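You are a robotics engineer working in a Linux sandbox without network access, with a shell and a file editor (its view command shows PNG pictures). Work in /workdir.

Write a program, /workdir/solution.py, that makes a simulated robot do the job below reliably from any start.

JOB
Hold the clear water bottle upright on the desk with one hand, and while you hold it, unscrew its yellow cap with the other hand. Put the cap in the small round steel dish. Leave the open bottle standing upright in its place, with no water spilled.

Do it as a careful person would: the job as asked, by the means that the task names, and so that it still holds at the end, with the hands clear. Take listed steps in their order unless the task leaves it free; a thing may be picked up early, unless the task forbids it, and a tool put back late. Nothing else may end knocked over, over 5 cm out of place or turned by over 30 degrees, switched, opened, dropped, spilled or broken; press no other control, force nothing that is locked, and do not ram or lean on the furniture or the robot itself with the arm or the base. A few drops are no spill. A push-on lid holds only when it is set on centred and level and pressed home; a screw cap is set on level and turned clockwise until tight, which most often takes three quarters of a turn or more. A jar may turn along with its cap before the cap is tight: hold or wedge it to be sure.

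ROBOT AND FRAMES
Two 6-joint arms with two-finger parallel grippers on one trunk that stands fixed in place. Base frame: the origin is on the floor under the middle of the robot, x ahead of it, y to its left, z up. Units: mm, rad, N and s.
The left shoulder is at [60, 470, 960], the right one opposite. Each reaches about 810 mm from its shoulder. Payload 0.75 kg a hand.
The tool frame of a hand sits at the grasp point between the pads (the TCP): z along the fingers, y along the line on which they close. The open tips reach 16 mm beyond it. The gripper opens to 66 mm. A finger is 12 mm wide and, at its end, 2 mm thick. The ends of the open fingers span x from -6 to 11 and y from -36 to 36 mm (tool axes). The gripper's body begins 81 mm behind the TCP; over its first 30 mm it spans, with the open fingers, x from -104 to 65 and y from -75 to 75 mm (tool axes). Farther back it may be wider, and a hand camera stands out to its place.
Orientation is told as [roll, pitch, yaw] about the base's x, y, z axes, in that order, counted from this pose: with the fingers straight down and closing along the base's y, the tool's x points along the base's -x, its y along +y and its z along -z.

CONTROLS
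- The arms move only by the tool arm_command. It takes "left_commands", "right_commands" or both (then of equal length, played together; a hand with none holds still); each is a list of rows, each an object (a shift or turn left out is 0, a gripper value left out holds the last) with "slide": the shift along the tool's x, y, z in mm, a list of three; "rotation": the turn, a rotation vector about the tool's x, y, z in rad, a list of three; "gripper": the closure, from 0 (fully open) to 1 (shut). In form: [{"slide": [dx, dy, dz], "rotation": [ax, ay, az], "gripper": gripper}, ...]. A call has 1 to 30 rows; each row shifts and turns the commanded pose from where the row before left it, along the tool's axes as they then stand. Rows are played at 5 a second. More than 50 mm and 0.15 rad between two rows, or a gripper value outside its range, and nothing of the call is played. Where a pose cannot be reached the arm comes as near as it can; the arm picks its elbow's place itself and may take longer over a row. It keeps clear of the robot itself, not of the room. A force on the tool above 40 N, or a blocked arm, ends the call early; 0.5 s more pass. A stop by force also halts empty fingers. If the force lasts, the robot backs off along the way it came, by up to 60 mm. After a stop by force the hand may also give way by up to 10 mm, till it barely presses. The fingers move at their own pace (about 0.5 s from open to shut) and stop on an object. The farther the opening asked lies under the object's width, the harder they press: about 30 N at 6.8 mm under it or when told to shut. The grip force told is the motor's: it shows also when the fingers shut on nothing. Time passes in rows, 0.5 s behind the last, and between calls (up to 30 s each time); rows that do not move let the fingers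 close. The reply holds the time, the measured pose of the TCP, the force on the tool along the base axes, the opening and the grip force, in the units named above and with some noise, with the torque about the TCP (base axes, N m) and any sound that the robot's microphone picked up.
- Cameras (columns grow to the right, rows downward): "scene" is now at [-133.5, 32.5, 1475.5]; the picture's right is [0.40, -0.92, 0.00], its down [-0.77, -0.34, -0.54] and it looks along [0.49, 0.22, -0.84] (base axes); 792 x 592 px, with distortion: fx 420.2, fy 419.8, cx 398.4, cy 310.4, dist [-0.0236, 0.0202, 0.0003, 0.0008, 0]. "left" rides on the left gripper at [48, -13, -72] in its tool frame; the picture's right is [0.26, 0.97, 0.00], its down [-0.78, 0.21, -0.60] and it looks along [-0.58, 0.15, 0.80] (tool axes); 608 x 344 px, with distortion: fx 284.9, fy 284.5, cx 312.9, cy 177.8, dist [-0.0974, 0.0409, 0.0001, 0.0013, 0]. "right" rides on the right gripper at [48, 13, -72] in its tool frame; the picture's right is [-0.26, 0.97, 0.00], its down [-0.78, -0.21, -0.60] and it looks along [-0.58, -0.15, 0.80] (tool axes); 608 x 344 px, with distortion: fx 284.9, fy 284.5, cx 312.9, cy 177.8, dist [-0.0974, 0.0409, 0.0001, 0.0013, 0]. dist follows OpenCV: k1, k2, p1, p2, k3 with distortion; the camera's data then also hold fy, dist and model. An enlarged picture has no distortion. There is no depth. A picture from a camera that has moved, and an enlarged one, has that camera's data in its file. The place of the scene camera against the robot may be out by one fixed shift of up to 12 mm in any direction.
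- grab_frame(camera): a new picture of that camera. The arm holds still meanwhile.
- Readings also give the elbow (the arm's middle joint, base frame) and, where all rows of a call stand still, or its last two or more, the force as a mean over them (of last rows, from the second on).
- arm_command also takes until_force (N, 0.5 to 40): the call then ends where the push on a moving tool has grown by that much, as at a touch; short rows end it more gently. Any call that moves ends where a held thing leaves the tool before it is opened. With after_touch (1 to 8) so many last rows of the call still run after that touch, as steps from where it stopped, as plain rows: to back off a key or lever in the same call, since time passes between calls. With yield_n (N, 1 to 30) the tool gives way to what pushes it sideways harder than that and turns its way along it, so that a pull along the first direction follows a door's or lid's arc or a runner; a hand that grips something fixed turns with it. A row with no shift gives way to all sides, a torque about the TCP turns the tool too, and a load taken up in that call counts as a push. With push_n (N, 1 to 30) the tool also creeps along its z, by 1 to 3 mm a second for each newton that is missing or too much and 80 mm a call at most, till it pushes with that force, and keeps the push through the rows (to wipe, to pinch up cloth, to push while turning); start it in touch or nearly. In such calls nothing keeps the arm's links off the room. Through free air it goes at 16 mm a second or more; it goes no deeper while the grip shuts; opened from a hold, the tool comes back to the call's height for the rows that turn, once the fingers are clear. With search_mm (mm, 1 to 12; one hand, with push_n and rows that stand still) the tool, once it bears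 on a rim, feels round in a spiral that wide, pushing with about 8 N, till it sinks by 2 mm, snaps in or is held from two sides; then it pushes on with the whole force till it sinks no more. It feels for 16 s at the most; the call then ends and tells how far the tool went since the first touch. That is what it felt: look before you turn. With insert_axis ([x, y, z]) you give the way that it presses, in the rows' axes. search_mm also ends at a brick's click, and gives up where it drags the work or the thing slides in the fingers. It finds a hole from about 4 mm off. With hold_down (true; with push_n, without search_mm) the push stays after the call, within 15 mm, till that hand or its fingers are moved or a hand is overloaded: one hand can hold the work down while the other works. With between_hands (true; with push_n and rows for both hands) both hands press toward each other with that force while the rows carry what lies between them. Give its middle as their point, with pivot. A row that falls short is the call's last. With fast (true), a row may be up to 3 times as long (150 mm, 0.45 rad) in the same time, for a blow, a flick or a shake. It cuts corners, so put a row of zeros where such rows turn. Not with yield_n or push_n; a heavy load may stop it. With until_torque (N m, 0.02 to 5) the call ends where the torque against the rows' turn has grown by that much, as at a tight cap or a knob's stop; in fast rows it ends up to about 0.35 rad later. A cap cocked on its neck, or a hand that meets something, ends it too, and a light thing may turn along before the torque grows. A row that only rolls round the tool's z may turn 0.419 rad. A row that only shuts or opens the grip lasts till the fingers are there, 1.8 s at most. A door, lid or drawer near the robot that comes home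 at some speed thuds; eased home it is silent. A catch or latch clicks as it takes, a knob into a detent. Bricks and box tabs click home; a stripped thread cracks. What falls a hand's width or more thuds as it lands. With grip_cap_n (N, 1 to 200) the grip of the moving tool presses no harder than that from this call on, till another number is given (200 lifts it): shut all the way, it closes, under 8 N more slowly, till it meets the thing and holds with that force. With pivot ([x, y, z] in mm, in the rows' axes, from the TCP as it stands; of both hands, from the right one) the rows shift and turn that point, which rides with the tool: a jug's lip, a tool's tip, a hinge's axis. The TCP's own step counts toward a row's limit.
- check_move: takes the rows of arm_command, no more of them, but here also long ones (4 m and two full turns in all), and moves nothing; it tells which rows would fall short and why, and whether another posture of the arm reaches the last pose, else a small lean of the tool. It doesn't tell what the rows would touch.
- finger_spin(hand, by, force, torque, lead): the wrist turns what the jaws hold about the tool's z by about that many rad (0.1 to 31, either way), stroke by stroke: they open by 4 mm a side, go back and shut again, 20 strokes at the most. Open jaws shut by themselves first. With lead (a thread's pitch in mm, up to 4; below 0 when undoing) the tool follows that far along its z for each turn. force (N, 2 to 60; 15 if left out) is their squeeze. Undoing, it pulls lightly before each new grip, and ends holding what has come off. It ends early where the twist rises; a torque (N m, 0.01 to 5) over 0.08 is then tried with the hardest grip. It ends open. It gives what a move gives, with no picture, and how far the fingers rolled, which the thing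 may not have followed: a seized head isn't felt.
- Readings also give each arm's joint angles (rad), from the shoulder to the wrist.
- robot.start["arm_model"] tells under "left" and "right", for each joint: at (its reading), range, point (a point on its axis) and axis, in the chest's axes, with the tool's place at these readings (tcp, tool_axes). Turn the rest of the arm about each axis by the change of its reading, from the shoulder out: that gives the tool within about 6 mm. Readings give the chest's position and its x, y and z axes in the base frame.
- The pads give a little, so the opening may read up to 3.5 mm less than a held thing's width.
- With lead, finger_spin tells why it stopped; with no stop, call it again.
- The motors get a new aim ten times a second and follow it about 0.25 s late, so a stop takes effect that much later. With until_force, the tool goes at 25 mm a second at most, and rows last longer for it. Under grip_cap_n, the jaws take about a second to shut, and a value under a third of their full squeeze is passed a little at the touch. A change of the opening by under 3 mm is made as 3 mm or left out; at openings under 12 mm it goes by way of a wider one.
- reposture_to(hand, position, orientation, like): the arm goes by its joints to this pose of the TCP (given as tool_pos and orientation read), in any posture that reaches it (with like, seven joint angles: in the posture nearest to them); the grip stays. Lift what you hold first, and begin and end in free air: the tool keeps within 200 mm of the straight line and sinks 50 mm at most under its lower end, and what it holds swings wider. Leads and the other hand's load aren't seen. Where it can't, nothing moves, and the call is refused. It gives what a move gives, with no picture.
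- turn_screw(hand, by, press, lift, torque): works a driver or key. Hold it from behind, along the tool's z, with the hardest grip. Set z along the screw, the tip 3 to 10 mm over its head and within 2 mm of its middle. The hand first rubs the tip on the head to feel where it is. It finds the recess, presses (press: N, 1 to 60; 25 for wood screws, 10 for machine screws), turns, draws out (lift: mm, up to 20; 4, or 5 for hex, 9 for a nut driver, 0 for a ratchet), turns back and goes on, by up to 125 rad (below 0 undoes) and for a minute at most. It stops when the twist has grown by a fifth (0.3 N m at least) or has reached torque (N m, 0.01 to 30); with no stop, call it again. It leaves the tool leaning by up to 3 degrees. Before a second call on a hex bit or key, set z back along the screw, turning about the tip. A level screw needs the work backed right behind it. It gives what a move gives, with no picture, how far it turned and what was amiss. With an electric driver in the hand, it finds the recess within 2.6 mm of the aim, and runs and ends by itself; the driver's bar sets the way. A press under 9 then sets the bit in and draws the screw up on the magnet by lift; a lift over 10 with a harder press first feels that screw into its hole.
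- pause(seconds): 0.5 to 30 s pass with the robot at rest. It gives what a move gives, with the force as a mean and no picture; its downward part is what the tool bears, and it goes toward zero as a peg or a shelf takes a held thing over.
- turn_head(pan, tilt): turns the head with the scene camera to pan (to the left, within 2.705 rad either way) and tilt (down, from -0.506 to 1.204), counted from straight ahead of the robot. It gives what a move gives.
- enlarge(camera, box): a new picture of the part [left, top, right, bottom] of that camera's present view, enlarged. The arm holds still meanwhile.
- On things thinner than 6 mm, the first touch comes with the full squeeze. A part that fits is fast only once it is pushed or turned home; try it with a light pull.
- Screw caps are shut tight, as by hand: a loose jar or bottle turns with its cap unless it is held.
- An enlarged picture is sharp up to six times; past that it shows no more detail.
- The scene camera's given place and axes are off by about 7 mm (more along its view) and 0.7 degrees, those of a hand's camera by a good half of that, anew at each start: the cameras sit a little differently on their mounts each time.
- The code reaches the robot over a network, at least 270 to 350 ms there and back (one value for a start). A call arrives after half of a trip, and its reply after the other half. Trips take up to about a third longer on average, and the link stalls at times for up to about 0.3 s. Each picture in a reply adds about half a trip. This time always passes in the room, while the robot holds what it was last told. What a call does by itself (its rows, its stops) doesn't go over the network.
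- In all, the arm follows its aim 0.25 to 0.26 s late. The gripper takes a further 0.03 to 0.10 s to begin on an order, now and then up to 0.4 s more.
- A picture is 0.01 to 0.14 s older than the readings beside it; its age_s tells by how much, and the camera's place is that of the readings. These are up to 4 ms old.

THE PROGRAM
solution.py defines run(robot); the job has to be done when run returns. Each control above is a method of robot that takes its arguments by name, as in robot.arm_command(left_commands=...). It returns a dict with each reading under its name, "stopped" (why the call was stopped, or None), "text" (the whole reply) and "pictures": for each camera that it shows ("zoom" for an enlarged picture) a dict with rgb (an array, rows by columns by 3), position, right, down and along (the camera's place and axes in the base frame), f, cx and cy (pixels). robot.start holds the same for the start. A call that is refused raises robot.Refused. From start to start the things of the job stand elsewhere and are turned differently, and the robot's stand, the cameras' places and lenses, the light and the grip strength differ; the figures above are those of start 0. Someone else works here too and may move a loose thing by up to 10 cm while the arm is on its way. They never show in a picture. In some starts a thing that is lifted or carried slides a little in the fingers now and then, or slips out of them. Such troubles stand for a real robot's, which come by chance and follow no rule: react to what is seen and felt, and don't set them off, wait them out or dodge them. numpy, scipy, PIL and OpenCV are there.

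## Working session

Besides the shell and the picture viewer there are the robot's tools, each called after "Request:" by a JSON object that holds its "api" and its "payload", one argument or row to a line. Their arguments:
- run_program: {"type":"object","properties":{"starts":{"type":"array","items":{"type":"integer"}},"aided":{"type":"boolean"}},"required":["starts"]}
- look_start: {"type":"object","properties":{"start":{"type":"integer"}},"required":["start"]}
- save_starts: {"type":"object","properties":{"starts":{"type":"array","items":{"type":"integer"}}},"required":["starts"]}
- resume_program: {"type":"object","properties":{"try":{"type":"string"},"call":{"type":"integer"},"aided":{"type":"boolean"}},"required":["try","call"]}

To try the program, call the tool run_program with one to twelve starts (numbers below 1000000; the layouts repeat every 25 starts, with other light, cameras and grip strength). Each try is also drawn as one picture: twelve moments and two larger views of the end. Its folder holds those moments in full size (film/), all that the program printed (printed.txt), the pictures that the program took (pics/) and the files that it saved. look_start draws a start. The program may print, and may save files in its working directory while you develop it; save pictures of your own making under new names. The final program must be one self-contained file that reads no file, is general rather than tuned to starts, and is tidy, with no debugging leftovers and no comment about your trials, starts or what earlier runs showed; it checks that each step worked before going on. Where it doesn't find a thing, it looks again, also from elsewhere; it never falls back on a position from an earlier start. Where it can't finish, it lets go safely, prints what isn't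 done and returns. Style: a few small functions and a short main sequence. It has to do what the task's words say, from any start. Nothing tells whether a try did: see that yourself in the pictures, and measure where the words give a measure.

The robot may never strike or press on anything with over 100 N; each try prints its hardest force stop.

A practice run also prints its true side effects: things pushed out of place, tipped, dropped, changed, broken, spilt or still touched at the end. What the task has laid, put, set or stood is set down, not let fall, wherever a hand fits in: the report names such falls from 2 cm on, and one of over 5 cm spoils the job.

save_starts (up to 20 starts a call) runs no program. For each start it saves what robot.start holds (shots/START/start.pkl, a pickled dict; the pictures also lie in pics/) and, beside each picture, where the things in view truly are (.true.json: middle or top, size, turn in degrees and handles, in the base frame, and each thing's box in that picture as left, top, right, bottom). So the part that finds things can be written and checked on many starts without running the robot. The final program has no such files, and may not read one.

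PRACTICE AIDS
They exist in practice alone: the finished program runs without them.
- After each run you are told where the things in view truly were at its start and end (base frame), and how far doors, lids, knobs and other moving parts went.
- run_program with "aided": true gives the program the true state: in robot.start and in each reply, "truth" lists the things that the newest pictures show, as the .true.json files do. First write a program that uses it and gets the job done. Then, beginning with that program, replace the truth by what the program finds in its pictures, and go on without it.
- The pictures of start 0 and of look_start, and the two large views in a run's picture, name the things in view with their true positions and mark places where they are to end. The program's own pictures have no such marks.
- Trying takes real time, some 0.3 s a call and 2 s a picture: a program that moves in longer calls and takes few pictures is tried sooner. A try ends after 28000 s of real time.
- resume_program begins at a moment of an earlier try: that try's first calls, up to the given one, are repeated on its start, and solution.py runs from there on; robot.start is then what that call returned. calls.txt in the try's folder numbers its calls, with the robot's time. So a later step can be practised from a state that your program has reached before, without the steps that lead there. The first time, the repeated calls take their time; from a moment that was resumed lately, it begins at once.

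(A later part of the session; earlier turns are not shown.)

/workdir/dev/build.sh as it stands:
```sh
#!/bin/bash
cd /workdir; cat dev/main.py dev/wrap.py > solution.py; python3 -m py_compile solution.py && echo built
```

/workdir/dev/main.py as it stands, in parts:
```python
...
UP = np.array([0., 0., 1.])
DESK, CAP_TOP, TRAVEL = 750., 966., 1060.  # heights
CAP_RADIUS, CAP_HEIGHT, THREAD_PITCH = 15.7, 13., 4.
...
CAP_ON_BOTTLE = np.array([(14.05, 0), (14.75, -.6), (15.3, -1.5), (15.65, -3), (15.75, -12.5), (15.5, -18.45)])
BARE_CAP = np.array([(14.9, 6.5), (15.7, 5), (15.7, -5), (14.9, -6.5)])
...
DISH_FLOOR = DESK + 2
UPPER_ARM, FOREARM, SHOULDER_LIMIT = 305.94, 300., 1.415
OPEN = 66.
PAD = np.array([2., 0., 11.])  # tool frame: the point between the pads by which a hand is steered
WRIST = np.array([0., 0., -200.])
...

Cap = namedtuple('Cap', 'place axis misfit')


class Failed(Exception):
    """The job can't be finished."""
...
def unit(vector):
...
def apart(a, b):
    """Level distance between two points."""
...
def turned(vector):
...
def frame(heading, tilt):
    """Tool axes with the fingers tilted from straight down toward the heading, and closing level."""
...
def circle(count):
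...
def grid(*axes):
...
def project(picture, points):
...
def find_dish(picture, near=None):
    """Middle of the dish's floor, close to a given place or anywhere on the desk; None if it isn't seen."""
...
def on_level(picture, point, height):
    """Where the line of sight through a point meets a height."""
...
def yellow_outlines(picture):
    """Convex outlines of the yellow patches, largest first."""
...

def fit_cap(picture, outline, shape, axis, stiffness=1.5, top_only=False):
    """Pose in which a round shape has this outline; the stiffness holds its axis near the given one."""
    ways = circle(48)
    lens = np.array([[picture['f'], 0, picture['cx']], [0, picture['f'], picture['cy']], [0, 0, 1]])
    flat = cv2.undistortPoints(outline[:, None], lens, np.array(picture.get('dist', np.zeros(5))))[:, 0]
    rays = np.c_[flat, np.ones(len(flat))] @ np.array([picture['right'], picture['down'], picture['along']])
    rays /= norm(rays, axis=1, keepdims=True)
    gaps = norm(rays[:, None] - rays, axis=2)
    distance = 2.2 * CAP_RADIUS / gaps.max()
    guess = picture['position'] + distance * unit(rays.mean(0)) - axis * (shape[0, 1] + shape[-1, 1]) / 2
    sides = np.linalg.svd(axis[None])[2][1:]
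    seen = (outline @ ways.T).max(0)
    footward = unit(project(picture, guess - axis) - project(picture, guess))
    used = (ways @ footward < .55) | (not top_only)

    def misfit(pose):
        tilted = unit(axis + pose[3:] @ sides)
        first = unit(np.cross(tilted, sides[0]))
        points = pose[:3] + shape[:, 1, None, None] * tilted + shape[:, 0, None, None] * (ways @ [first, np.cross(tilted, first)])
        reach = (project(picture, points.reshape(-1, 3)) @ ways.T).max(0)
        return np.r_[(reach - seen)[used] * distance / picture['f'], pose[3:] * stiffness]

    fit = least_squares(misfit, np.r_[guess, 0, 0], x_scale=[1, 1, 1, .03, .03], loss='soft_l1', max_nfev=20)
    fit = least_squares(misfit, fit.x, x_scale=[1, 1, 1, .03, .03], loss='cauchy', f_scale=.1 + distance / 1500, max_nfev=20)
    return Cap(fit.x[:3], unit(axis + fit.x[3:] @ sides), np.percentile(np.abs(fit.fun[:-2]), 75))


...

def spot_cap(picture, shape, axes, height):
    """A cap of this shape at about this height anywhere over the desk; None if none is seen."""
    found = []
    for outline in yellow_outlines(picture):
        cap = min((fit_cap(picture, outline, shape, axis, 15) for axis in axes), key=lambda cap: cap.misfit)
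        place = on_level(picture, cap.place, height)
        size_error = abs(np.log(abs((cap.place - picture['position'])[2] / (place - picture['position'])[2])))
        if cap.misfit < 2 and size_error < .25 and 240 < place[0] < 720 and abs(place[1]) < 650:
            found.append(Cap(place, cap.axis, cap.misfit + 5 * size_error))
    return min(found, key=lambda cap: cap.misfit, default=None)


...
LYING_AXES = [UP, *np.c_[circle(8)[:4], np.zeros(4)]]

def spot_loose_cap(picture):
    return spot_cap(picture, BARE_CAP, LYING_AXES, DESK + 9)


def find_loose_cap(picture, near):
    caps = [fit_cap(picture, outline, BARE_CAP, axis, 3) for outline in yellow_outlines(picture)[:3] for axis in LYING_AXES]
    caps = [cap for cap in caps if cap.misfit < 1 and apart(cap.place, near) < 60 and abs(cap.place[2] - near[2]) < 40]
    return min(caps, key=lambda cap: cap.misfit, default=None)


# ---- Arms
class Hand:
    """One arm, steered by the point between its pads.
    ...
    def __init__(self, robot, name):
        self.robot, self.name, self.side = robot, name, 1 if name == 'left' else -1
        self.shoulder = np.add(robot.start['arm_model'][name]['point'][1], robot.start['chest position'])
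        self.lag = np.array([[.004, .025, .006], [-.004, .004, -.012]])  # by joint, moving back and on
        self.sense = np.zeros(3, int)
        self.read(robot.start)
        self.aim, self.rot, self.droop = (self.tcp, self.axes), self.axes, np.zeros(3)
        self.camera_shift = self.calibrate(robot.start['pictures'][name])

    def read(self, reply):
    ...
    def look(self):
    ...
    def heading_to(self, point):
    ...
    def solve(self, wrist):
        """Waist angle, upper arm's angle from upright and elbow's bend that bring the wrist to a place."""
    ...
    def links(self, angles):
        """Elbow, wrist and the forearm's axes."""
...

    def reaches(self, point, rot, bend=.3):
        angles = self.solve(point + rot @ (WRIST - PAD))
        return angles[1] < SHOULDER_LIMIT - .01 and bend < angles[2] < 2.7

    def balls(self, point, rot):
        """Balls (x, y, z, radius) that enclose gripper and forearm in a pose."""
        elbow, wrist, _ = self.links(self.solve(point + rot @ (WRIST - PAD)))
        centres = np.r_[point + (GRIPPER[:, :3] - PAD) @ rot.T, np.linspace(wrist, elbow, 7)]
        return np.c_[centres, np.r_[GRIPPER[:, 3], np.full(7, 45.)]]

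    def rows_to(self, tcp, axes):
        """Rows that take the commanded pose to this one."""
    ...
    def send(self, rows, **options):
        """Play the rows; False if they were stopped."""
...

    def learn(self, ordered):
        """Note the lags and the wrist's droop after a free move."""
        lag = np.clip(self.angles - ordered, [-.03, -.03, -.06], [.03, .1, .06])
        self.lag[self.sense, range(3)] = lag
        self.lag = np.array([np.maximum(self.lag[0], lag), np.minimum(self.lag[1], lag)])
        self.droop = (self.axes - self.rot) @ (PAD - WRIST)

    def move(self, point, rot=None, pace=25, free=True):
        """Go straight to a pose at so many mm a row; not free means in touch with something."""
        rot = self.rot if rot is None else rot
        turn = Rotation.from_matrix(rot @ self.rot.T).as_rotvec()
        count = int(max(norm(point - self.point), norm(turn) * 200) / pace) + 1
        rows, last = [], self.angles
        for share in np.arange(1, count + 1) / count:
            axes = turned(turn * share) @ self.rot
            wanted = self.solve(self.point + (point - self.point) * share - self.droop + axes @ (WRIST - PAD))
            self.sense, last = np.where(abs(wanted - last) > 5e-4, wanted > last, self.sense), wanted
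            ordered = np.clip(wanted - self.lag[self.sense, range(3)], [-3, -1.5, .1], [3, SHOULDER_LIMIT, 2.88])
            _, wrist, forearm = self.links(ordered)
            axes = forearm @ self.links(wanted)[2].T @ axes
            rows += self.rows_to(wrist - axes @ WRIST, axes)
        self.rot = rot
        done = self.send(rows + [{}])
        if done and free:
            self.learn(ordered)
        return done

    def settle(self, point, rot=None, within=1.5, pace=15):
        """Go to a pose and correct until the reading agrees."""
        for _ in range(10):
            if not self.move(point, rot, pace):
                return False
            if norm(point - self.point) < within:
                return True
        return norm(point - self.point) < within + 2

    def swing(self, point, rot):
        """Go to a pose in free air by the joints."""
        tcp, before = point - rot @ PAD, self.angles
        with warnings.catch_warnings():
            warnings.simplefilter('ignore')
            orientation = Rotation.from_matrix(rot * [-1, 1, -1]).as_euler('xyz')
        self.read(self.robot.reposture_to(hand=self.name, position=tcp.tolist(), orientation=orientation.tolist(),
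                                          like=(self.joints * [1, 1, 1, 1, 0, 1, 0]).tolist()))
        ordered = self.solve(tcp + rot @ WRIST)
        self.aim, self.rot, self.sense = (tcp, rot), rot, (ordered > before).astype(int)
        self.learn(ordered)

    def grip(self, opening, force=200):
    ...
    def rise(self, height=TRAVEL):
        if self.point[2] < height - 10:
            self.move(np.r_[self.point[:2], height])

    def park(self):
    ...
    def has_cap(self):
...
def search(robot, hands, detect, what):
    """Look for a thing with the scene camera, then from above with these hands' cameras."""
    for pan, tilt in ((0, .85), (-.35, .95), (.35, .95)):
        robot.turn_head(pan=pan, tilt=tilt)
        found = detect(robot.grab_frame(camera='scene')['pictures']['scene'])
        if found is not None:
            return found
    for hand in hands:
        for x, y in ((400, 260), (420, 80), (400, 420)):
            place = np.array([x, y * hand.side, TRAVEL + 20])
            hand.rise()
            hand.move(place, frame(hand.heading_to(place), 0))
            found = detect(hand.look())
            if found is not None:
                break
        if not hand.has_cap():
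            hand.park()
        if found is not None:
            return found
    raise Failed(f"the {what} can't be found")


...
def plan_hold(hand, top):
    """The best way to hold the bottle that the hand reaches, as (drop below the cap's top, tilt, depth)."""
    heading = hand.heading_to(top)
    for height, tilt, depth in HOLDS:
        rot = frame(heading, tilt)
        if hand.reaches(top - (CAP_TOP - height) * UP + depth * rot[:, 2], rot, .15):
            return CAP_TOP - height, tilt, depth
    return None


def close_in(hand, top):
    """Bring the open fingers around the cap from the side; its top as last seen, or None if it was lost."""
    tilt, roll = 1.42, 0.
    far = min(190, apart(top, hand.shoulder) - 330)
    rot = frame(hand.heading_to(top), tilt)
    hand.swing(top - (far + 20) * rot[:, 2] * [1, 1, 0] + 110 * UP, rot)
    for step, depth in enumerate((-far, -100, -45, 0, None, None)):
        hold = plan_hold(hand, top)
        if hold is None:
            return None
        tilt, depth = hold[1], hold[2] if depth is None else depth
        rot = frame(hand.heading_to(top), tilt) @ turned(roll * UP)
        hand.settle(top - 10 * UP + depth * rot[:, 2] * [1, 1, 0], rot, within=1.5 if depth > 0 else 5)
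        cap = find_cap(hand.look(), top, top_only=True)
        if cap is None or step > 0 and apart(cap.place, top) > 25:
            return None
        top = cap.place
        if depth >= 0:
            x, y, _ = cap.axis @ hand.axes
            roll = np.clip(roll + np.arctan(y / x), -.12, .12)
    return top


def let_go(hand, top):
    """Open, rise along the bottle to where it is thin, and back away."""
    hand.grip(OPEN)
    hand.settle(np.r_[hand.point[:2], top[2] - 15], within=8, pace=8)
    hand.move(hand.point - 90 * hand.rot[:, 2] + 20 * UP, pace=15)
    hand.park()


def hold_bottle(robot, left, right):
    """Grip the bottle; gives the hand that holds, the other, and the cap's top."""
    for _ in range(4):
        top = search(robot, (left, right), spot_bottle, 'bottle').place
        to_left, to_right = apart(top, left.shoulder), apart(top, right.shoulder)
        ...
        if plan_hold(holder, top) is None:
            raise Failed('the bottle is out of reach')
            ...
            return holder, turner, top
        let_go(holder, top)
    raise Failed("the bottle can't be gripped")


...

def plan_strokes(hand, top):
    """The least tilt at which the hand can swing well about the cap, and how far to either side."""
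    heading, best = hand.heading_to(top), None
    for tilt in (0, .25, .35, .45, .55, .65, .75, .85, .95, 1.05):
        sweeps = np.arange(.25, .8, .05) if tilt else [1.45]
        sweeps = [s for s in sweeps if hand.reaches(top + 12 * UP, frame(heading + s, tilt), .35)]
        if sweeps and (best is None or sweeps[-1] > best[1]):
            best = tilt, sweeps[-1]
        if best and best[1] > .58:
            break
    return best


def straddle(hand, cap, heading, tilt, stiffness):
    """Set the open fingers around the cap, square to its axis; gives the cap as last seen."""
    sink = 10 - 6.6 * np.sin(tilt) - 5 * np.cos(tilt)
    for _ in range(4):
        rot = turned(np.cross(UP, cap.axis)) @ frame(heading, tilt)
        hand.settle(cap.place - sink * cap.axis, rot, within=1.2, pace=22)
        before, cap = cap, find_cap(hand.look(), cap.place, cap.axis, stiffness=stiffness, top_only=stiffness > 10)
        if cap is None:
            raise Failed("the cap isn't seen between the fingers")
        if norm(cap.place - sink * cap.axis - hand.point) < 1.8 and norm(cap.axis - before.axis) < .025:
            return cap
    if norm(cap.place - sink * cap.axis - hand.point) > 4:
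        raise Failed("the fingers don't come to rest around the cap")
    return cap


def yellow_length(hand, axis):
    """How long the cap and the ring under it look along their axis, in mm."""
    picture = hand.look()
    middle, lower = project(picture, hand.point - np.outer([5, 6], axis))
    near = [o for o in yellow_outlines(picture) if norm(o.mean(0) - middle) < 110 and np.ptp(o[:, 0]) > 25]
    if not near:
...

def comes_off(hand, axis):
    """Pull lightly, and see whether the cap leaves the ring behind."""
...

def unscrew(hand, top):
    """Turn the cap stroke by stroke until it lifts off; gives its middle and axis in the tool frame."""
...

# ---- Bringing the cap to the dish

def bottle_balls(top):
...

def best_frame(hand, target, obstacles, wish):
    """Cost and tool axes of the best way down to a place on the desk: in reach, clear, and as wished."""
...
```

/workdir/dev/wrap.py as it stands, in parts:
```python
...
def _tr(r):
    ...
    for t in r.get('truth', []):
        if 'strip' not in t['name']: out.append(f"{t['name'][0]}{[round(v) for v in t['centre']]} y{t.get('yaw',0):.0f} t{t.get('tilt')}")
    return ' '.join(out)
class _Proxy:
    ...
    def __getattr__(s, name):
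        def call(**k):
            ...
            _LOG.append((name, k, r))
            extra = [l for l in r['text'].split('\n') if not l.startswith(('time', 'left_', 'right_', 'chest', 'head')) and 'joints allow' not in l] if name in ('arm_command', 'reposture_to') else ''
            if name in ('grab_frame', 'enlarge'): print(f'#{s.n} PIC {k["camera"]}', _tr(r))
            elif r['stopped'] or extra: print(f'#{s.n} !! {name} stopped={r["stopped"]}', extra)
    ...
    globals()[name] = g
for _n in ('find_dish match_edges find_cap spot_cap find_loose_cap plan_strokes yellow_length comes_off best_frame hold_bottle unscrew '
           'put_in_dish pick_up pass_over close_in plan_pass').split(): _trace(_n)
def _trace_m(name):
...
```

View /tmp/a.png

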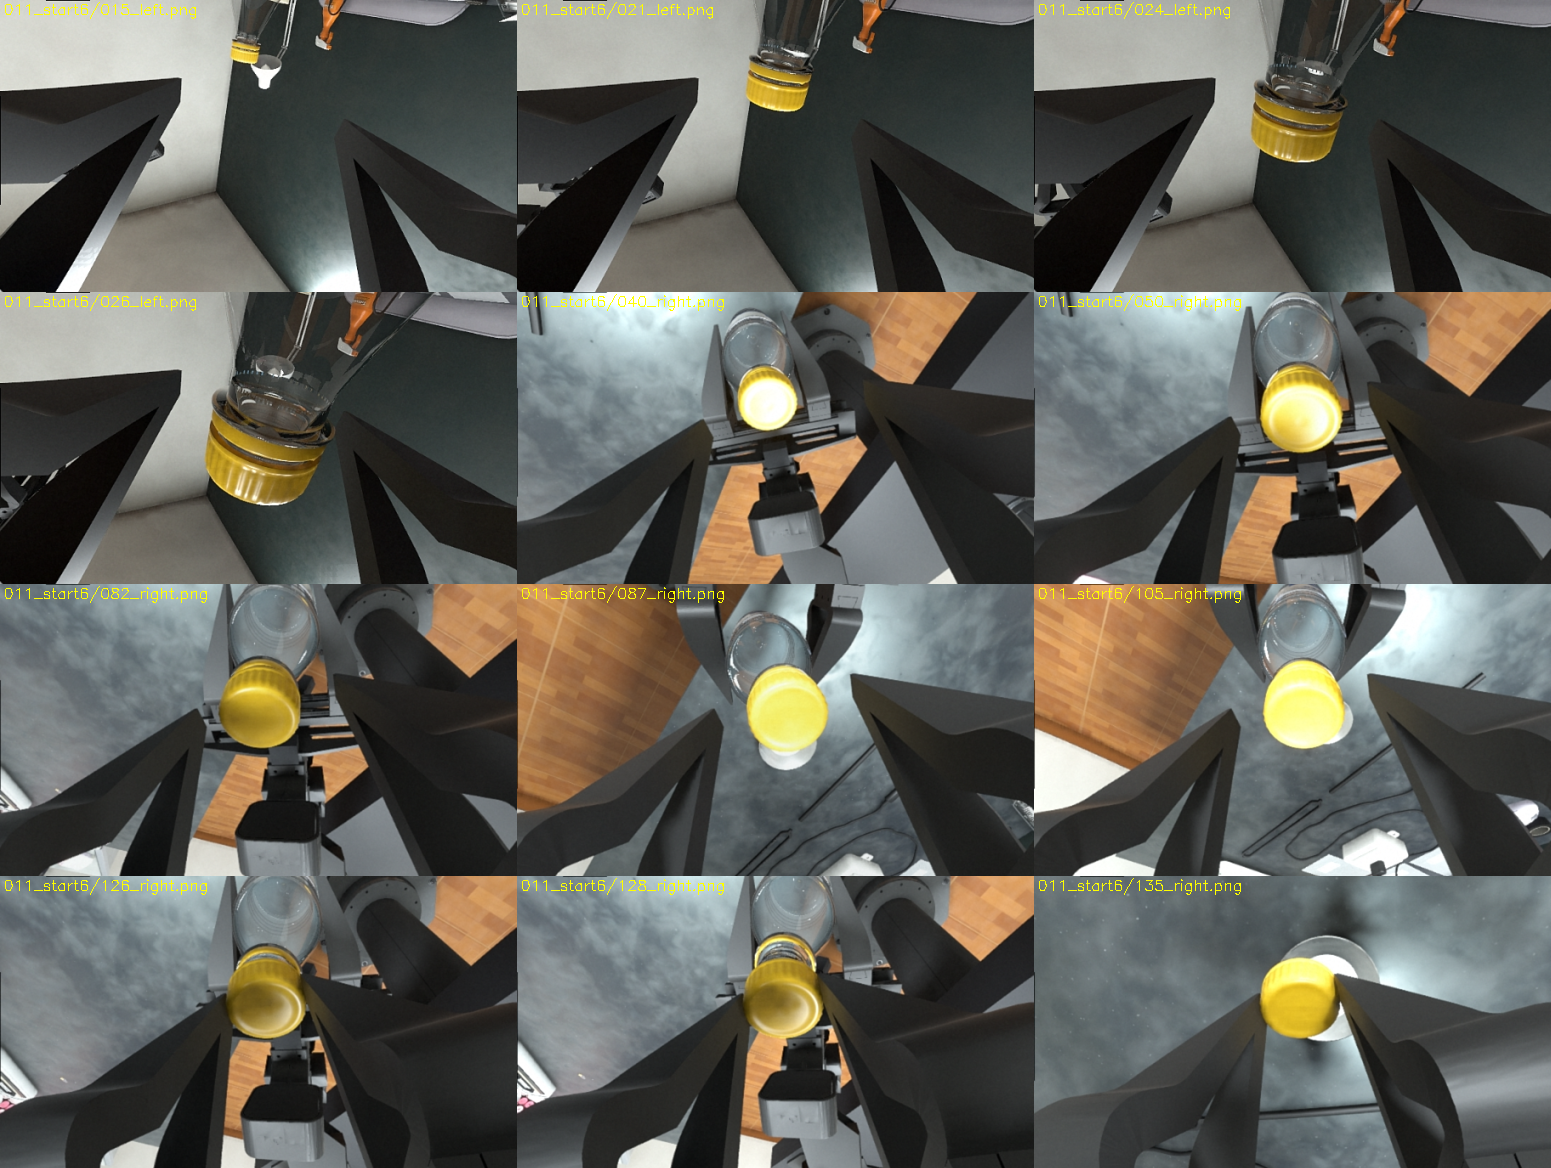

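```bash
cd /workdir; python3 - <<'E'
s=open('dev/main.py').read()
def rep(a,b,n=1):
    global s
    assert s.count(a)>=1,a
    s=s.replace(a,b)
def between(a,b,new):
    global s
    i=s.index(a); j=s.index(b,i) if b else len(s)
    s=s[:i]+new+s[j:]

between('def fit_cap(','def spot_cap(','''def fit_cap(picture, outline, shape, axis, stiffness=(1.5, 30), top_only=False):
    """Pose in which a round shape has this outline.

    The stiffness holds the axis near the given one, against leaning sideways and toward the camera.
    """
    ways = circle(48)
    lens = np.array([[picture['f'], 0, picture['cx']], [0, picture['f'], picture['cy']], [0, 0, 1]])
    flat = cv2.undistortPoints(outline[:, None], lens, np.array(picture.get('dist', np.zeros(5))))[:, 0]
    rays = np.c_[flat, np.ones(len(flat))] @ np.array([picture['right'], picture['down'], picture['along']])
    rays /= norm(rays, axis=1, keepdims=True)
    distance = 2.2 * CAP_RADIUS / norm(rays[:, None] - rays, axis=2).max()
    guess = picture['position'] + distance * unit(rays.mean(0)) - axis * (shape[0, 1] + shape[-1, 1]) / 2
    sideways = unit(np.cross(axis, rays.mean(0)))
    leans = np.array([sideways, np.cross(axis, sideways)])
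    footward = unit(project(picture, guess - axis) - project(picture, guess))
    used = ways[ways @ footward < .55] if top_only else ways
    seen = (outline @ used.T).max(0)

    def misfit(pose):
        spin = turned(np.cross(axis, pose[3:] @ leans))
        body = shape[:, 1, None, None] * axis + shape[:, 0, None, None] * (ways @ leans)
        extent = (project(picture, pose[:3] + body.reshape(-1, 3) @ spin.T) @ used.T).max(0)
        return np.r_[(extent - seen) * distance / picture['f'], pose[3:] * stiffness]

    pose = np.r_[guess, 0, 0]
    for loss, scale in (('soft_l1', 1.), ('cauchy', .1 + distance / 1500)):
        fit = least_squares(misfit, pose, x_scale=[1, 1, 1, .03, .03], loss=loss, f_scale=scale, max_nfev=20)
        pose = fit.x
    return Cap(pose[:3], unit(axis + pose[3:] @ leans), np.percentile(np.abs(fit.fun[:-2]), 75))


def find_cap(picture, near, axis=UP, **how):
    """The cap on the bottle, close to a given place; None if it isn't seen."""
    caps = [fit_cap(picture, outline, CAP_ON_BOTTLE, axis, **how) for outline in yellow_outlines(picture)[:3]]
    caps = [cap for cap in caps if cap.misfit < 1 and apart(cap.place, near) < 140 and abs(cap.place[2] - near[2]) < 45]
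    return min(caps, key=lambda cap: cap.misfit, default=None)


''')
rep("fit_cap(picture, outline, shape, axis, 15)","fit_cap(picture, outline, shape, axis, (15, 15))")
rep("fit_cap(picture, outline, BARE_CAP, axis, 3)","fit_cap(picture, outline, BARE_CAP, axis, (3, 3))")
between('def spot_loose_cap(','def find_loose_cap(','''def spot_loose_cap(picture):
    """The cap lying anywhere on the desk and whether it is in the dish; None if it isn't seen."""
    cap = spot_cap(picture, BARE_CAP, LYING_AXES, DESK + 9)
    if cap is None:
        return None
    dish = find_dish(picture, cap.place)
    return cap, dish is not None and apart(on_level(picture, dish, DISH_FLOOR), cap.place) < 24


''')
rep("""        self.aim, self.rot, self.droop = (self.tcp, self.axes), self.axes, np.zeros(3)
        self.camera_shift""","""        self.aim, self.rot, self.droop = (self.tcp, self.axes), self.axes, np.zeros(3)
        self.held = None  # middle and axis of the cap that it carries, in the tool frame
        self.camera_shift""")
rep("def reaches(self, point, rot, bend=.3):","def reaches(self, point, rot, bend=.48):")
rep('''    def balls(self''','''    def within_reach(self, point, rot, span=588.):
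        """The point, drawn in level toward the shoulder if the arm would be stretched there."""
        offset = point + rot @ (WRIST - PAD) - self.shoulder
        excess = norm(offset[:2]) - np.sqrt(span ** 2 - offset[2] ** 2)
        return point - max(excess, 0) * unit(offset * [1, 1, 0])

    def balls(self''')
between('    def learn(','    def swing(','''    def learn(self, ordered):
        """Note the lags after a free move, and as droop the part of the error that they don't explain."""
        low, high = LAG_LIMITS[:, self.sense, range(3)]
        lag = np.clip(self.angles - ordered, low, high)
        self.lag[self.sense, range(3)] = lag
        self.lag = np.array([np.maximum(self.lag[0], lag), np.minimum(self.lag[1], lag)])
        self.droop = np.clip(self.point - self.links(ordered + lag)[1] - self.rot @ (PAD - WRIST), -15, 15)

    def path_to(self, point, rot, pace):
        """Rows for a straight move with the lags allowed for, and the joint angles that the last one orders."""
        turn = Rotation.from_matrix(rot @ self.rot.T).as_rotvec()
        count = int(max(norm(point - self.point), norm(turn) * 200) / pace) + 1
        rows, last = [], self.angles
        for share in np.arange(1, count + 1) / count:
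            axes = turned(turn * share) @ self.rot
            place = self.within_reach(self.point + (point - self.point) * share - self.droop, axes, 599.)
            wanted = self.solve(place + axes @ (WRIST - PAD))
            self.sense, last = np.where(abs(wanted - last) > 5e-4, wanted > last, self.sense), wanted
            ordered = np.minimum(wanted - self.lag[self.sense, range(3)], [3, SHOULDER_LIMIT, 2.88])
            _, wrist, forearm = self.links(ordered)
            axes = forearm @ self.links(wanted)[2].T @ axes
            rows += self.rows_to(wrist - axes @ WRIST, axes)
        return rows, ordered

    def move(self, point, rot=None, pace=25, free=True):
        """Go straight to a pose at so many mm a row; not free means in touch with something."""
        rot = self.rot if rot is None else rot
        for slower in (1, 2, 3):
            rows, ordered = self.path_to(point, rot, pace / slower)
            self.rot = rot
            if self.send(rows + [{}]):
                if free:
                    self.learn(ordered)
                return
        raise Failed(f'the {self.name} arm is blocked')

    def settle(self, point, rot=None, within=2., pace=15):
        """Go to a pose and correct until the reading agrees."""
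        for _ in range(8):
            self.move(point, rot, pace)
            if norm(point - self.point) < within:
                return

''')
rep("OPEN = 66.\n","""# Least and greatest lag of waist, shoulder and elbow, each when moving back and when moving on.
LAG_LIMITS = np.array([[(-5, 10, -10), (-15, -15, -35)], [(15, 80, 40), (5, 25, 15)]]) / 1000
OPEN = 66.
""")
rep("self.lag = np.array([[.004, .025, .006], [-.004, .004, -.012]])","self.lag = np.array([[.002, .03, .012], [-.002, .006, -.004]])")
rep("""            self.move(np.r_[self.point[:2], height])""","""            self.move(self.within_reach(np.r_[self.point[:2], height], self.rot))""")
rep("""            hand.move(place, frame(hand.heading_to(place), 0))""","""            rot = frame(hand.heading_to(place), 0)
            hand.move(hand.within_reach(place, rot), rot)""")
rep("rot, .15):","rot, .32):")
between('def close_in(','def let_go(','''def close_in(hand, top):
    """Bring the open fingers around the cap from the side; its top as last seen, or None if it was lost."""
    far = min(190, apart(top, hand.shoulder) - 330)
    rot = frame(hand.heading_to(top), 1.42)
    hand.swing(top - (far + 20) * rot[:, 2] * [1, 1, 0] + 110 * UP, rot)
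    axes = [UP]
    for gap in (far, 110, 65, 30, 0):
        hold = plan_hold(hand, top)
        if hold is None:
            return None
        rot = frame(hand.heading_to(top), hold.tilt)
        x, y, _ = np.median(axes[-3:], axis=0) @ rot
        rot = rot @ turned(np.arctan(y / x) * UP * (gap < 50))
        hand.settle(top - 10 * UP + (hold.depth - gap) * rot[:, 2] * [1, 1, 0], rot, within=5 if gap else 2)
        cap = find_cap(hand.look(), top, top_only=True)
        if cap is None or gap < far and apart(cap.place, top) > 25:
            return None
        top = cap.place
        axes += [cap.axis] * (gap > 50)
    return top


''')
rep("            return CAP_TOP - height, tilt, depth","            return Hold(CAP_TOP - height, tilt, depth)")
rep('as (drop below the cap\'s top, tilt, depth)."""','or None."""')
rep("Cap = namedtuple('Cap', 'place axis misfit')","Cap = namedtuple('Cap', 'place axis misfit')\nHold = namedtuple('Hold', 'drop tilt depth')")
between('def let_go(','def hold_bottle(','''def let_go(hand):
    """Open, rise along the bottle to where it is thin, back away and park."""
    hand.grip(OPEN)
    if hand.point[2] < CAP_TOP - 25:
        hand.settle(np.r_[hand.point[:2], CAP_TOP - 15], within=10, pace=8)
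    hand.move(hand.within_reach(hand.point - 90 * hand.rot[:, 2] + 20 * UP, hand.rot), pace=15)
    hand.park()


''')
rep("let_go(holder, top)","let_go(holder)")
between('def plan_strokes(','def yellow_length(','''def plan_strokes(hand, top):
    """The least tilt at which the hand can swing well about the cap, and how far to either side."""
    heading, best = hand.heading_to(top), None
    for tilt in (0, .25, .35, .45, .55, .65, .75, .85, .95, 1.05):
        sweeps = np.arange(.25, .8, .05) if tilt else [1.45]
        sweeps = [sweep for sweep in sweeps if hand.reaches(top + 8 * UP, frame(heading + sweep, tilt))]
        if sweeps and (best is None or sweeps[-1] > best[1]):
            best = tilt, sweeps[-1]
        if best and best[1] > .58:
            break
    return best


def straddle(hand, cap, heading, tilt, square_up=False):
    """Set the open fingers around the cap, square to its axis; gives the cap as last seen."""
    sink = 10 - 6.6 * np.sin(tilt) - 5 * np.cos(tilt)
    for _ in range(5):
        hand.settle(cap.place - sink * cap.axis, turned(np.cross(UP, cap.axis)) @ frame(heading, tilt), pace=22)
        if square_up:
            seen = find_cap(hand.look(), cap.place)
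        else:
            seen = find_cap(hand.look(), cap.place, cap.axis, stiffness=(100, 100), top_only=True)
        if seen is None:
            heading += .12 * np.sign(hand.heading_to(cap.place) - heading)
            continue
        askew, cap = norm(seen.axis - cap.axis), seen
        if norm(cap.place - sink * cap.axis - hand.point) < 2.4 and askew < .035:
            return cap
    if seen is None or norm(cap.place - sink * cap.axis - hand.point) > 4:
        raise Failed("the fingers can't be set around the cap")
    return cap


''')
between('def unscrew(','# ---- Bringing','''def look_down_on(hand, top):
    """The cap as the hand that is to turn it sees it from above."""
    tilt, sweep = plan_strokes(hand, top)
    for share in (1, 0, -1):
        rot = frame(hand.heading_to(top) + share * sweep, tilt)
        for place in (top - 80 * rot[:, 2] + 40 * UP, top - 65 * rot[:, 2]):
            hand.move(hand.within_reach(place, rot), rot)
        cap = find_cap(hand.look(), top)
        if cap is not None and plan_strokes(hand, cap.place):
            return cap._replace(axis=UP)
    raise Failed("the cap isn't seen within reach")


def unscrew(hand, top):
    """Turn the cap stroke by stroke until it lifts off; gives where this hand saw its top."""
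    cap = look_down_on(hand, top)
    top, heading = cap.place, hand.heading_to(cap.place)
    tilt, sweep = plan_strokes(hand, top)
    hand.grip(56)
    rot = frame(heading + sweep, tilt)
    hand.settle(hand.within_reach(top + 18 * UP, rot), rot, within=5)
    cap = straddle(hand, cap, heading + sweep, tilt, square_up=True)
    end, end_rot, end_axis = hand.point, hand.rot, cap.axis
    for stroke in range(1, int(8 / sweep)):
        cap = straddle(hand, cap, heading - sweep, tilt, square_up=stroke == 1)
        hand.grip(0)
        if not hand.has_cap():
            raise Failed("the cap can't be gripped")
        held = (cap.place - CAP_HEIGHT / 2 * cap.axis - hand.point) @ hand.axes, cap.axis @ hand.axes
        turns = stroke * sweep / np.pi
        hand.move(end + min(turns, 1.2) * THREAD_PITCH * UP, end_rot, pace=18, free=False)
        if turns > .4 and comes_off(hand, end_axis):
            hand.held = held
            hand.move(hand.within_reach(hand.point + 15 * UP, hand.rot, 596.), pace=6)
            hand.rise(TRAVEL - 30)
            return top
        hand.grip(56)
    raise Failed("the cap doesn't come off")


''')
between('def best_frame(',None,'''def way_down(hand, target, rot):
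    """Places on the way from the travel height down to a target on the desk."""
    hover = target - 120 * rot[:, 2]
    return np.array([hand.within_reach(np.r_[hover[:2], TRAVEL - 30], rot), hover, target])


def best_frame(hand, target, obstacles, wish=lambda rot: 0):
    """Cost and tool axes of the best way down to a place on the desk: in reach, clear, and as wished."""
    options = []
    for turn, tilt in grid(np.linspace(-1.5, 1.5, 13), np.linspace(-.6, .6, 13)):
        rot = frame(hand.heading_to(target) + turn, tilt)
        way = way_down(hand, target, rot)
        forearm = hand.links(hand.solve(target + rot @ (WRIST - PAD)))[2]
        if hand.reaches(way[1], rot) and hand.reaches(way[2], rot) and forearm[:, 0] @ rot[:, 2] > .25:
            balls = np.concatenate([hand.balls(place, rot) for place in (*np.linspace(*way[:2], 4), way[1:].mean(0), way[2])])
            room = (norm(balls[:, None, :3] - obstacles[:, :3], axis=2) - balls[:, None, 3] - obstacles[:, 3]).min()
            if room > 0:
                options.append(((max(45 - room, 0) / 15) ** 2 + .1 * abs(turn) + 2 * tilt ** 2 + wish(rot), rot))
    return min(options, key=lambda option: option[0], default=(np.inf, None))


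def come_over(hand, target, obstacles, wish):
    """Bring the hand to hover over a place on the desk."""
    rot = best_frame(hand, target, obstacles, wish)[1]
    if rot is None:
        raise Failed(f'the {hand.name} hand has no clear way down to the desk')
    entry, hover, _ = way_down(hand, target, rot)
    hand.rise(entry[2])
    halfway = (hand.point + entry) / 2
    upright = frame(hand.heading_to(halfway), 0)
    hand.move(hand.within_reach(halfway, upright), upright)
    hand.move(entry, rot)
    hand.settle(hover, within=6, pace=22)


def level_cap(hand):
    """A wish for poses in which the carried cap lies level."""
    return lambda rot: norm((rot @ hand.held[1])[:2]) ** 2


def set_down(hand, spot):
    """Lower the cap till it is just over a spot, let it go and back off."""
    middle, axis = (hand.axes @ vector for vector in hand.held)
    place = spot - middle + (CAP_HEIGHT / 2 * abs(axis[2]) + CAP_RADIUS * norm(axis[:2]) + 3) * UP
    hand.settle(place + 18 * UP, within=3)
    hand.move(place, pace=6, free=False)
    hand.grip(hand.width + 10)
    hand.held = None
    hand.move(hand.point + 25 * UP, pace=8)
    hand.move(spot - 130 * hand.rot[:, 2])


def put_in_dish(robot, hand, dish, obstacles):
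    """Set the cap in the dish; True if it is then seen to lie there."""
    for _ in range(3):
        come_over(hand, dish + 12 * UP, obstacles, level_cap(hand))
        seen = find_dish(hand.look(), dish)
        if seen is not None:
            hand.settle(seen - 80 * hand.rot[:, 2], within=4)
            seen = find_dish(hand.look(), seen)
        if not hand.has_cap():
            return False
        if seen is not None:
            set_down(hand, seen)
            picture = hand.look()
            cap, seen = find_loose_cap(picture, seen), find_dish(picture, seen)
            return cap is not None and seen is not None and apart(cap.place, seen) < 22
        hand.rise()
        dish = search(robot, [hand], find_dish, 'dish')
    raise Failed("the dish isn't seen from above")


def is_bare(picture, spot):
    """Whether the picture shows nothing but plain desk around a spot."""
    grey = np.log(cv2.GaussianBlur(picture['rgb'].mean(2), (0, 0), 1) + 10)
    pixels = project(picture, spot + grid(np.arange(-32, 33, 2.), np.arange(-32, 33, 2.), [0]))
    return map_coordinates(np.hypot(*np.gradient(grey)), pixels.T[::-1], order=1, cval=1).max() < .07


def lay_down(robot, hand, takers, bottle, dish):
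    """Set the cap on a bare spot of the desk that these hands all get down to."""
    obstacles = np.r_[bottle_balls(bottle), [(*dish, 42)]]
    picture = robot.grab_frame(camera='scene')['pictures']['scene']
    spots = grid(min(bottle[0], dish[0]) + np.array([0, 35]), np.arange(-120, 121, 30), [bottle[2] - CAP_TOP + DESK])
    costs = [sum(best_frame(taker, spot + 10 * UP, obstacles)[0] for taker in takers)
             + 5 * (not is_bare(picture, np.r_[spot[:2], DESK])) for spot in spots]
    spot = spots[np.argmin(costs)]
    come_over(hand, spot + 10 * UP, obstacles, level_cap(hand))
    if hand.has_cap():
        set_down(hand, spot)


def pick_up(hand, cap, obstacles):
    """Take the cap from the desk, across its round side."""
    hand.grip(52)
    come_over(hand, cap.place, obstacles, lambda rot: 20 * (rot[:, 1] @ cap.axis) ** 2)
    for back in (55, 22, 0):
        cap = find_loose_cap(hand.look(), cap.place)
        if cap is None:
            return
        place = cap.place + (5 * abs(cap.axis[2]) - 2) * UP
        if back:
            hand.settle(place - back * hand.rot[:, 2], within=2 + back / 25)
    hand.move(place, pace=6, free=False)
    hand.grip(0)
    held = (cap.place - hand.point) @ hand.axes, cap.axis @ hand.axes
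    hand.move(hand.point + 25 * UP, pace=8)
    hand.move(place - 120 * hand.rot[:, 2])
    hand.held = held if hand.has_cap() else None


def fetch_to_dish(robot, left, right, bottle, dish):
    """Bring the cap to the dish from wherever it is, by way of the desk if only the left hand gets at it."""
    obstacles = bottle_balls(bottle)
    for _ in range(6):
        if left.held and left.has_cap():
            lay_down(robot, left, (left, right), bottle, dish)
            left.park()
        elif right.held and right.has_cap():
            if put_in_dish(robot, right, dish, obstacles):
                return
        else:
            left.park()
            right.park()
            cap, in_dish = search(robot, (right, left), spot_loose_cap, 'cap')
            if in_dish:
                return
            hand = right if best_frame(right, cap.place, obstacles)[0] < 6 else left
            pick_up(hand, cap, np.r_[obstacles, [(*dish, 20)]])
    raise Failed("the cap can't be brought to the dish")


def run(robot):
    left, right = Hand(robot, 'left'), Hand(robot, 'right')
    try:
        left.park()
        right.park()
        dish = search(robot, [right], find_dish, 'dish')
        holder, turner, top = hold_bottle(robot, left, right)
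        bottle = unscrew(turner, top)
        done = turner is right and put_in_dish(robot, right, dish, np.r_[bottle_balls(bottle), left.balls(left.point, left.rot)])
        if turner is left:
            left.move(left.within_reach(np.array([bottle[0], bottle[1] + 170, TRAVEL]), left.rot))
        else:
            right.park()
        let_go(holder)
        if not done:
            fetch_to_dish(robot, left, right, bottle, dish)
            right.park()
        robot.grab_frame(camera='scene')
    except Failed as reason:
        print(f'Not done: {reason}.')
''')
open('dev/main.py','w').write(s)
w=open('dev/wrap.py').read()
w=w.replace("'put_in_dish pick_up pass_over close_in plan_pass'","'put_in_dish pick_up close_in spot_loose_cap'").replace("comes_off best_frame hold_bottle","comes_off hold_bottle")
w=w.replace("and 'joints allow' not in l]","and 'joints allow' not in l and 'stops so far' not in l and 'stopped in' not in l]")
w=w.replace("if 'strip' not in t['name']:","if t['name'] in ('water bottle','lid','steel screw dish'):")
w=w.replace("""print(f'#{s.n} PIC {k["camera"]}', _tr(r))""","""print(f'#{s.n} PIC {k["camera"]}', _tr(r), flush=True)""")
open('dev/wrap.py','w').write(w)
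E
dev/build.sh
cat > /tmp/t2.py <<'E'
import sys,pickle,json,numpy as np,time
sys.path.insert(0,'dev')
import main as M
np.set_printoptions(precision=0,suppress=True)
class R: pass
r=R(); r.start=pickle.load(open('shots/0/start.pkl','rb')); L=M.Hand(r,'left'); Rr=M.Hand(r,'right')
f=lambda rot: '-' if rot is None else f'(h={np.degrees(np.arctan2(-rot[0,1],rot[1,1])):.0f},t={np.degrees(np.arcsin(-rot[2,0])):.0f})'
for s in range(25):
    T={}
    for c in ('scene','left','right'):
      for ss in (s,s+25):
        if ss<40: T.update({t['name']:t for t in json.load(open(f'shots/{ss}/pics/000_{c}.true.json'))['things']})
    top=np.r_[T['lid']['centre'][:2],966]; dish=np.r_[T['steel screw dish']['centre'][:2],752]
    dl,dr=M.apart(top,L.shoulder),M.apart(top,Rr.shoulder)
    H,Tn=(L,Rr) if dr<max(dl,685) and dl>465 else (Rr,L)
    hold=M.plan_hold(H,top); line=f'{s:2d} {top[:2]} {dish[:2]} dl{dl:.0f} dr{dr:.0f} {Tn.name} {tuple(hold)} {np.round(M.plan_strokes(Tn,top),2).tolist()}'
    ob=M.bottle_balls(top)
    if Tn is Rr:
        rot=M.frame(H.heading_to(top),hold.tilt); ob=np.r_[ob,H.balls(top-hold.drop*M.UP+hold.depth*rot[:,2],rot)]
    t=time.time(); c,rot=M.best_frame(Rr,dish+12*M.UP,ob); line+=f' dish {c:.2f} {f(rot)} {time.time()-t:.2f}s'
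    if Tn is L or dr>660:
        ob=np.r_[M.bottle_balls(top),[(*dish,42)]]
        spots=M.grid(min(top[0],dish[0])+np.array([0,35]),np.arange(-120,121,30),[760.]); t=time.time()
        res=[[M.best_frame(h,p,ob) for h in (L,Rr)] for p in spots]; i=np.argmin([a[0]+b[0] for a,b in res])
        line+=f' spot {spots[i]} {res[i][0][0]:.2f}{f(res[i][0][1])} {res[i][1][0]:.2f}{f(res[i][1][1])} {time.time()-t:.1f}s'
    print(line)
E
python3 /tmp/t2.py
```

```text
built
 0 [367.  83.] [ 480. -180.] dl494 dr632 right (101.0, 1.45, 23) [0.55, 0.7] dish 0.00 (h=35,t=0) 0.06s
 1 [448.   3.] [ 480. -180.] dl607 dr612 right (101.0, 1.45, 23) [0.45, 0.75] dish 0.00 (h=35,t=0) 0.07sTraceback (most recent call last):
  File "/tmp/t2.py", line 13, in <module>
    top=np.r_[T['lid']['centre'][:2],966]; dish=np.r_[T['steel screw dish']['centre'][:2],752]
                                                      ~^^^^^^^^^^^^^^^^^^^^
KeyError: 'steel screw dish'
```

```bash
cd /workdir; sed -i "s/dish=np.r_\[T\['steel screw dish'\]\['centre'\]\[:2\],752\]/dish=np.r_[T.get('steel screw dish',{'centre':[530,-130]})['centre'][:2],752.]/" /tmp/t2.py; python3 /tmp/t2.py
```

```text
 0 [367.  83.] [ 480. -180.] dl494 dr632 right (101.0, 1.45, 23) [0.55, 0.7] dish 0.00 (h=35,t=0) 0.06s
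 1 [448.   3.] [ 480. -180.] dl607 dr612 right (101.0, 1.45, 23) [0.45, 0.75] dish 0.00 (h=35,t=0) 0.06s
 2 [419. 162.] [ 530. -130.] dl473 dr727 left (101.0, 1.45, 23) [0.0, 1.45] dish 0.02 (h=36,t=6) 0.03s spot [419.   0. 760.] 0.05(h=-38,t=6) 0.02(h=53,t=6) 1.2s
 3 [513. -73.] [ 530. -180.] dl707 dr602 right (101.0, 1.45, 23) [0.35, 0.65] dish 0.77 (h=60,t=34) 0.06s
 4 [ 375. -209.] [ 480. -230.] dl748 dr409 right (101.0, 1.45, 23) [0.0, 1.45] dish 0.75 (h=-42,t=-29) 0.08s
 5 [429.  93.] [ 480. -130.] dl527 dr673 right (101.0, 1.45, 23) [0.75, 0.6] dish 0.00 (h=39,t=0) 0.06s spot [429. -60. 760.] 2.66(h=-12,t=29) 0.52(h=134,t=-6) 1.1s
 6 [421. -90.] [ 530. -180.] dl666 dr524 right (101.0, 1.45, 23) [0.0, 1.45] dish 0.08 (h=-11,t=0) 0.05s
 7 [478. -46.] [ 480. -180.] dl664 dr595 right (101.0, 1.45, 23) [0.35, 0.75] dish 0.21 (h=-37,t=-11) 0.06s
 8 [361. -73.] [ 480. -180.] dl621 dr498 right (101.0, 1.45, 23) [0.0, 1.45] dish 0.05 (h=20,t=-6) 0.06s
 9 [474. 197.] [ 480. -130.] dl496 dr785 left (54.0, 1.42, 11) [0.0, 1.45] dish 0.00 (h=39,t=0) 0.06s spot [474.   0. 760.] 0.08(h=-49,t=11) 0.08(h=49,t=11) 0.9s
10 [467.  70.] [ 480. -130.] dl571 dr676 right (101.0, 1.45, 23) [0.85, 0.7] dish 0.00 (h=39,t=0) 0.06s spot [ 467. -120.  760.] inf- inf- 0.9s
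11 [485. -81.] [ 530. -230.] dl696 dr576 right (101.0, 1.45, 23) [0.25, 0.75] dish 0.07 (h=56,t=6) 0.06s
12 [403.  34.] [ 480. -130.] dl555 dr610 right (101.0, 1.45, 23) [0.45, 0.75] dish 0.00 (h=39,t=0) 0.06s
13 [372. 138.] [ 480. -180.] dl455 dr683 left (101.0, 1.45, 23) [0.0, 1.45] dish 0.00 (h=35,t=0) 0.06s spot [372. -60. 760.] 0.08(h=-60,t=11) 0.00(h=53,t=0) 1.4s
14 [424. -19.] [ 480. -130.] dl609 dr579 right (101.0, 1.45, 23) [0.25, 0.75] dish 0.26 (h=-33,t=-11) 0.05s
15 [438. -77.] [ 480. -180.] dl665 dr545 right (101.0, 1.45, 23) [0.25, 0.75] dish 0.45 (h=-37,t=-23) 0.07s
16 [397.  -2.] [ 480. -180.] dl580 dr577 right (101.0, 1.45, 23) [0.25, 0.75] dish 0.00 (h=35,t=0) 0.07s
17 [395. -73.] [ 480. -230.] dl638 dr519 right (101.0, 1.45, 23) [0.0, 1.45] dish 0.00 (h=30,t=0) 0.07s
18 [387. -72.] [ 430. -180.] dl633 dr515 right (101.0, 1.45, 23) [0.0, 1.45] dish 0.31 (h=-19,t=-17) 0.07s
19 [415. 111.] [ 480. -180.] dl505 dr681 right (101.0, 1.45, 23) [0.85, 0.65] dish 0.00 (h=35,t=0) 0.07s spot [415. -60. 760.] 0.42(h=-13,t=23) 0.00(h=49,t=0) 1.2s
20 [492. 143.] [ 530. -130.] dl542 dr750 left (101.0, 1.45, 23) [0.0, 1.45] dish 0.02 (h=36,t=6) 0.03s spot [492.   0. 760.] 0.82(h=10,t=34) 0.18(h=47,t=17) 0.7s
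21 [519.  34.] [ 480. -180.] dl633 dr682 right (101.0, 1.45, 23) [0.85, 0.65] dish 0.00 (h=35,t=0) 0.06s spot [480. -60. 760.] 7.89(h=-23,t=34) 1.65(h=44,t=29) 0.8s
22 [561.  76.] [ 480. -180.] dl637 dr741 left (101.0, 1.45, 23) [0.55, 0.65] dish 0.00 (h=35,t=0) 0.05s spot [480. -30. 760.] 0.55(h=-21,t=29) 0.27(h=3,t=17) 0.8s
23 [398. 115.] [ 480. -130.] dl490 dr676 right (101.0, 1.45, 23) [0.85, 0.7] dish 0.00 (h=39,t=0) 0.06s spot [398. -60. 760.] 0.25(h=-15,t=17) 0.12(h=122,t=0) 1.2s
24 [456.  63.] [ 480. -130.] dl568 dr664 right (101.0, 1.45, 23) [0.75, 0.7] dish 0.00 (h=39,t=0) 0.05s spot [456. -30. 760.] 8.57(h=6,t=34) 3.68(h=62,t=29) 0.9s
```

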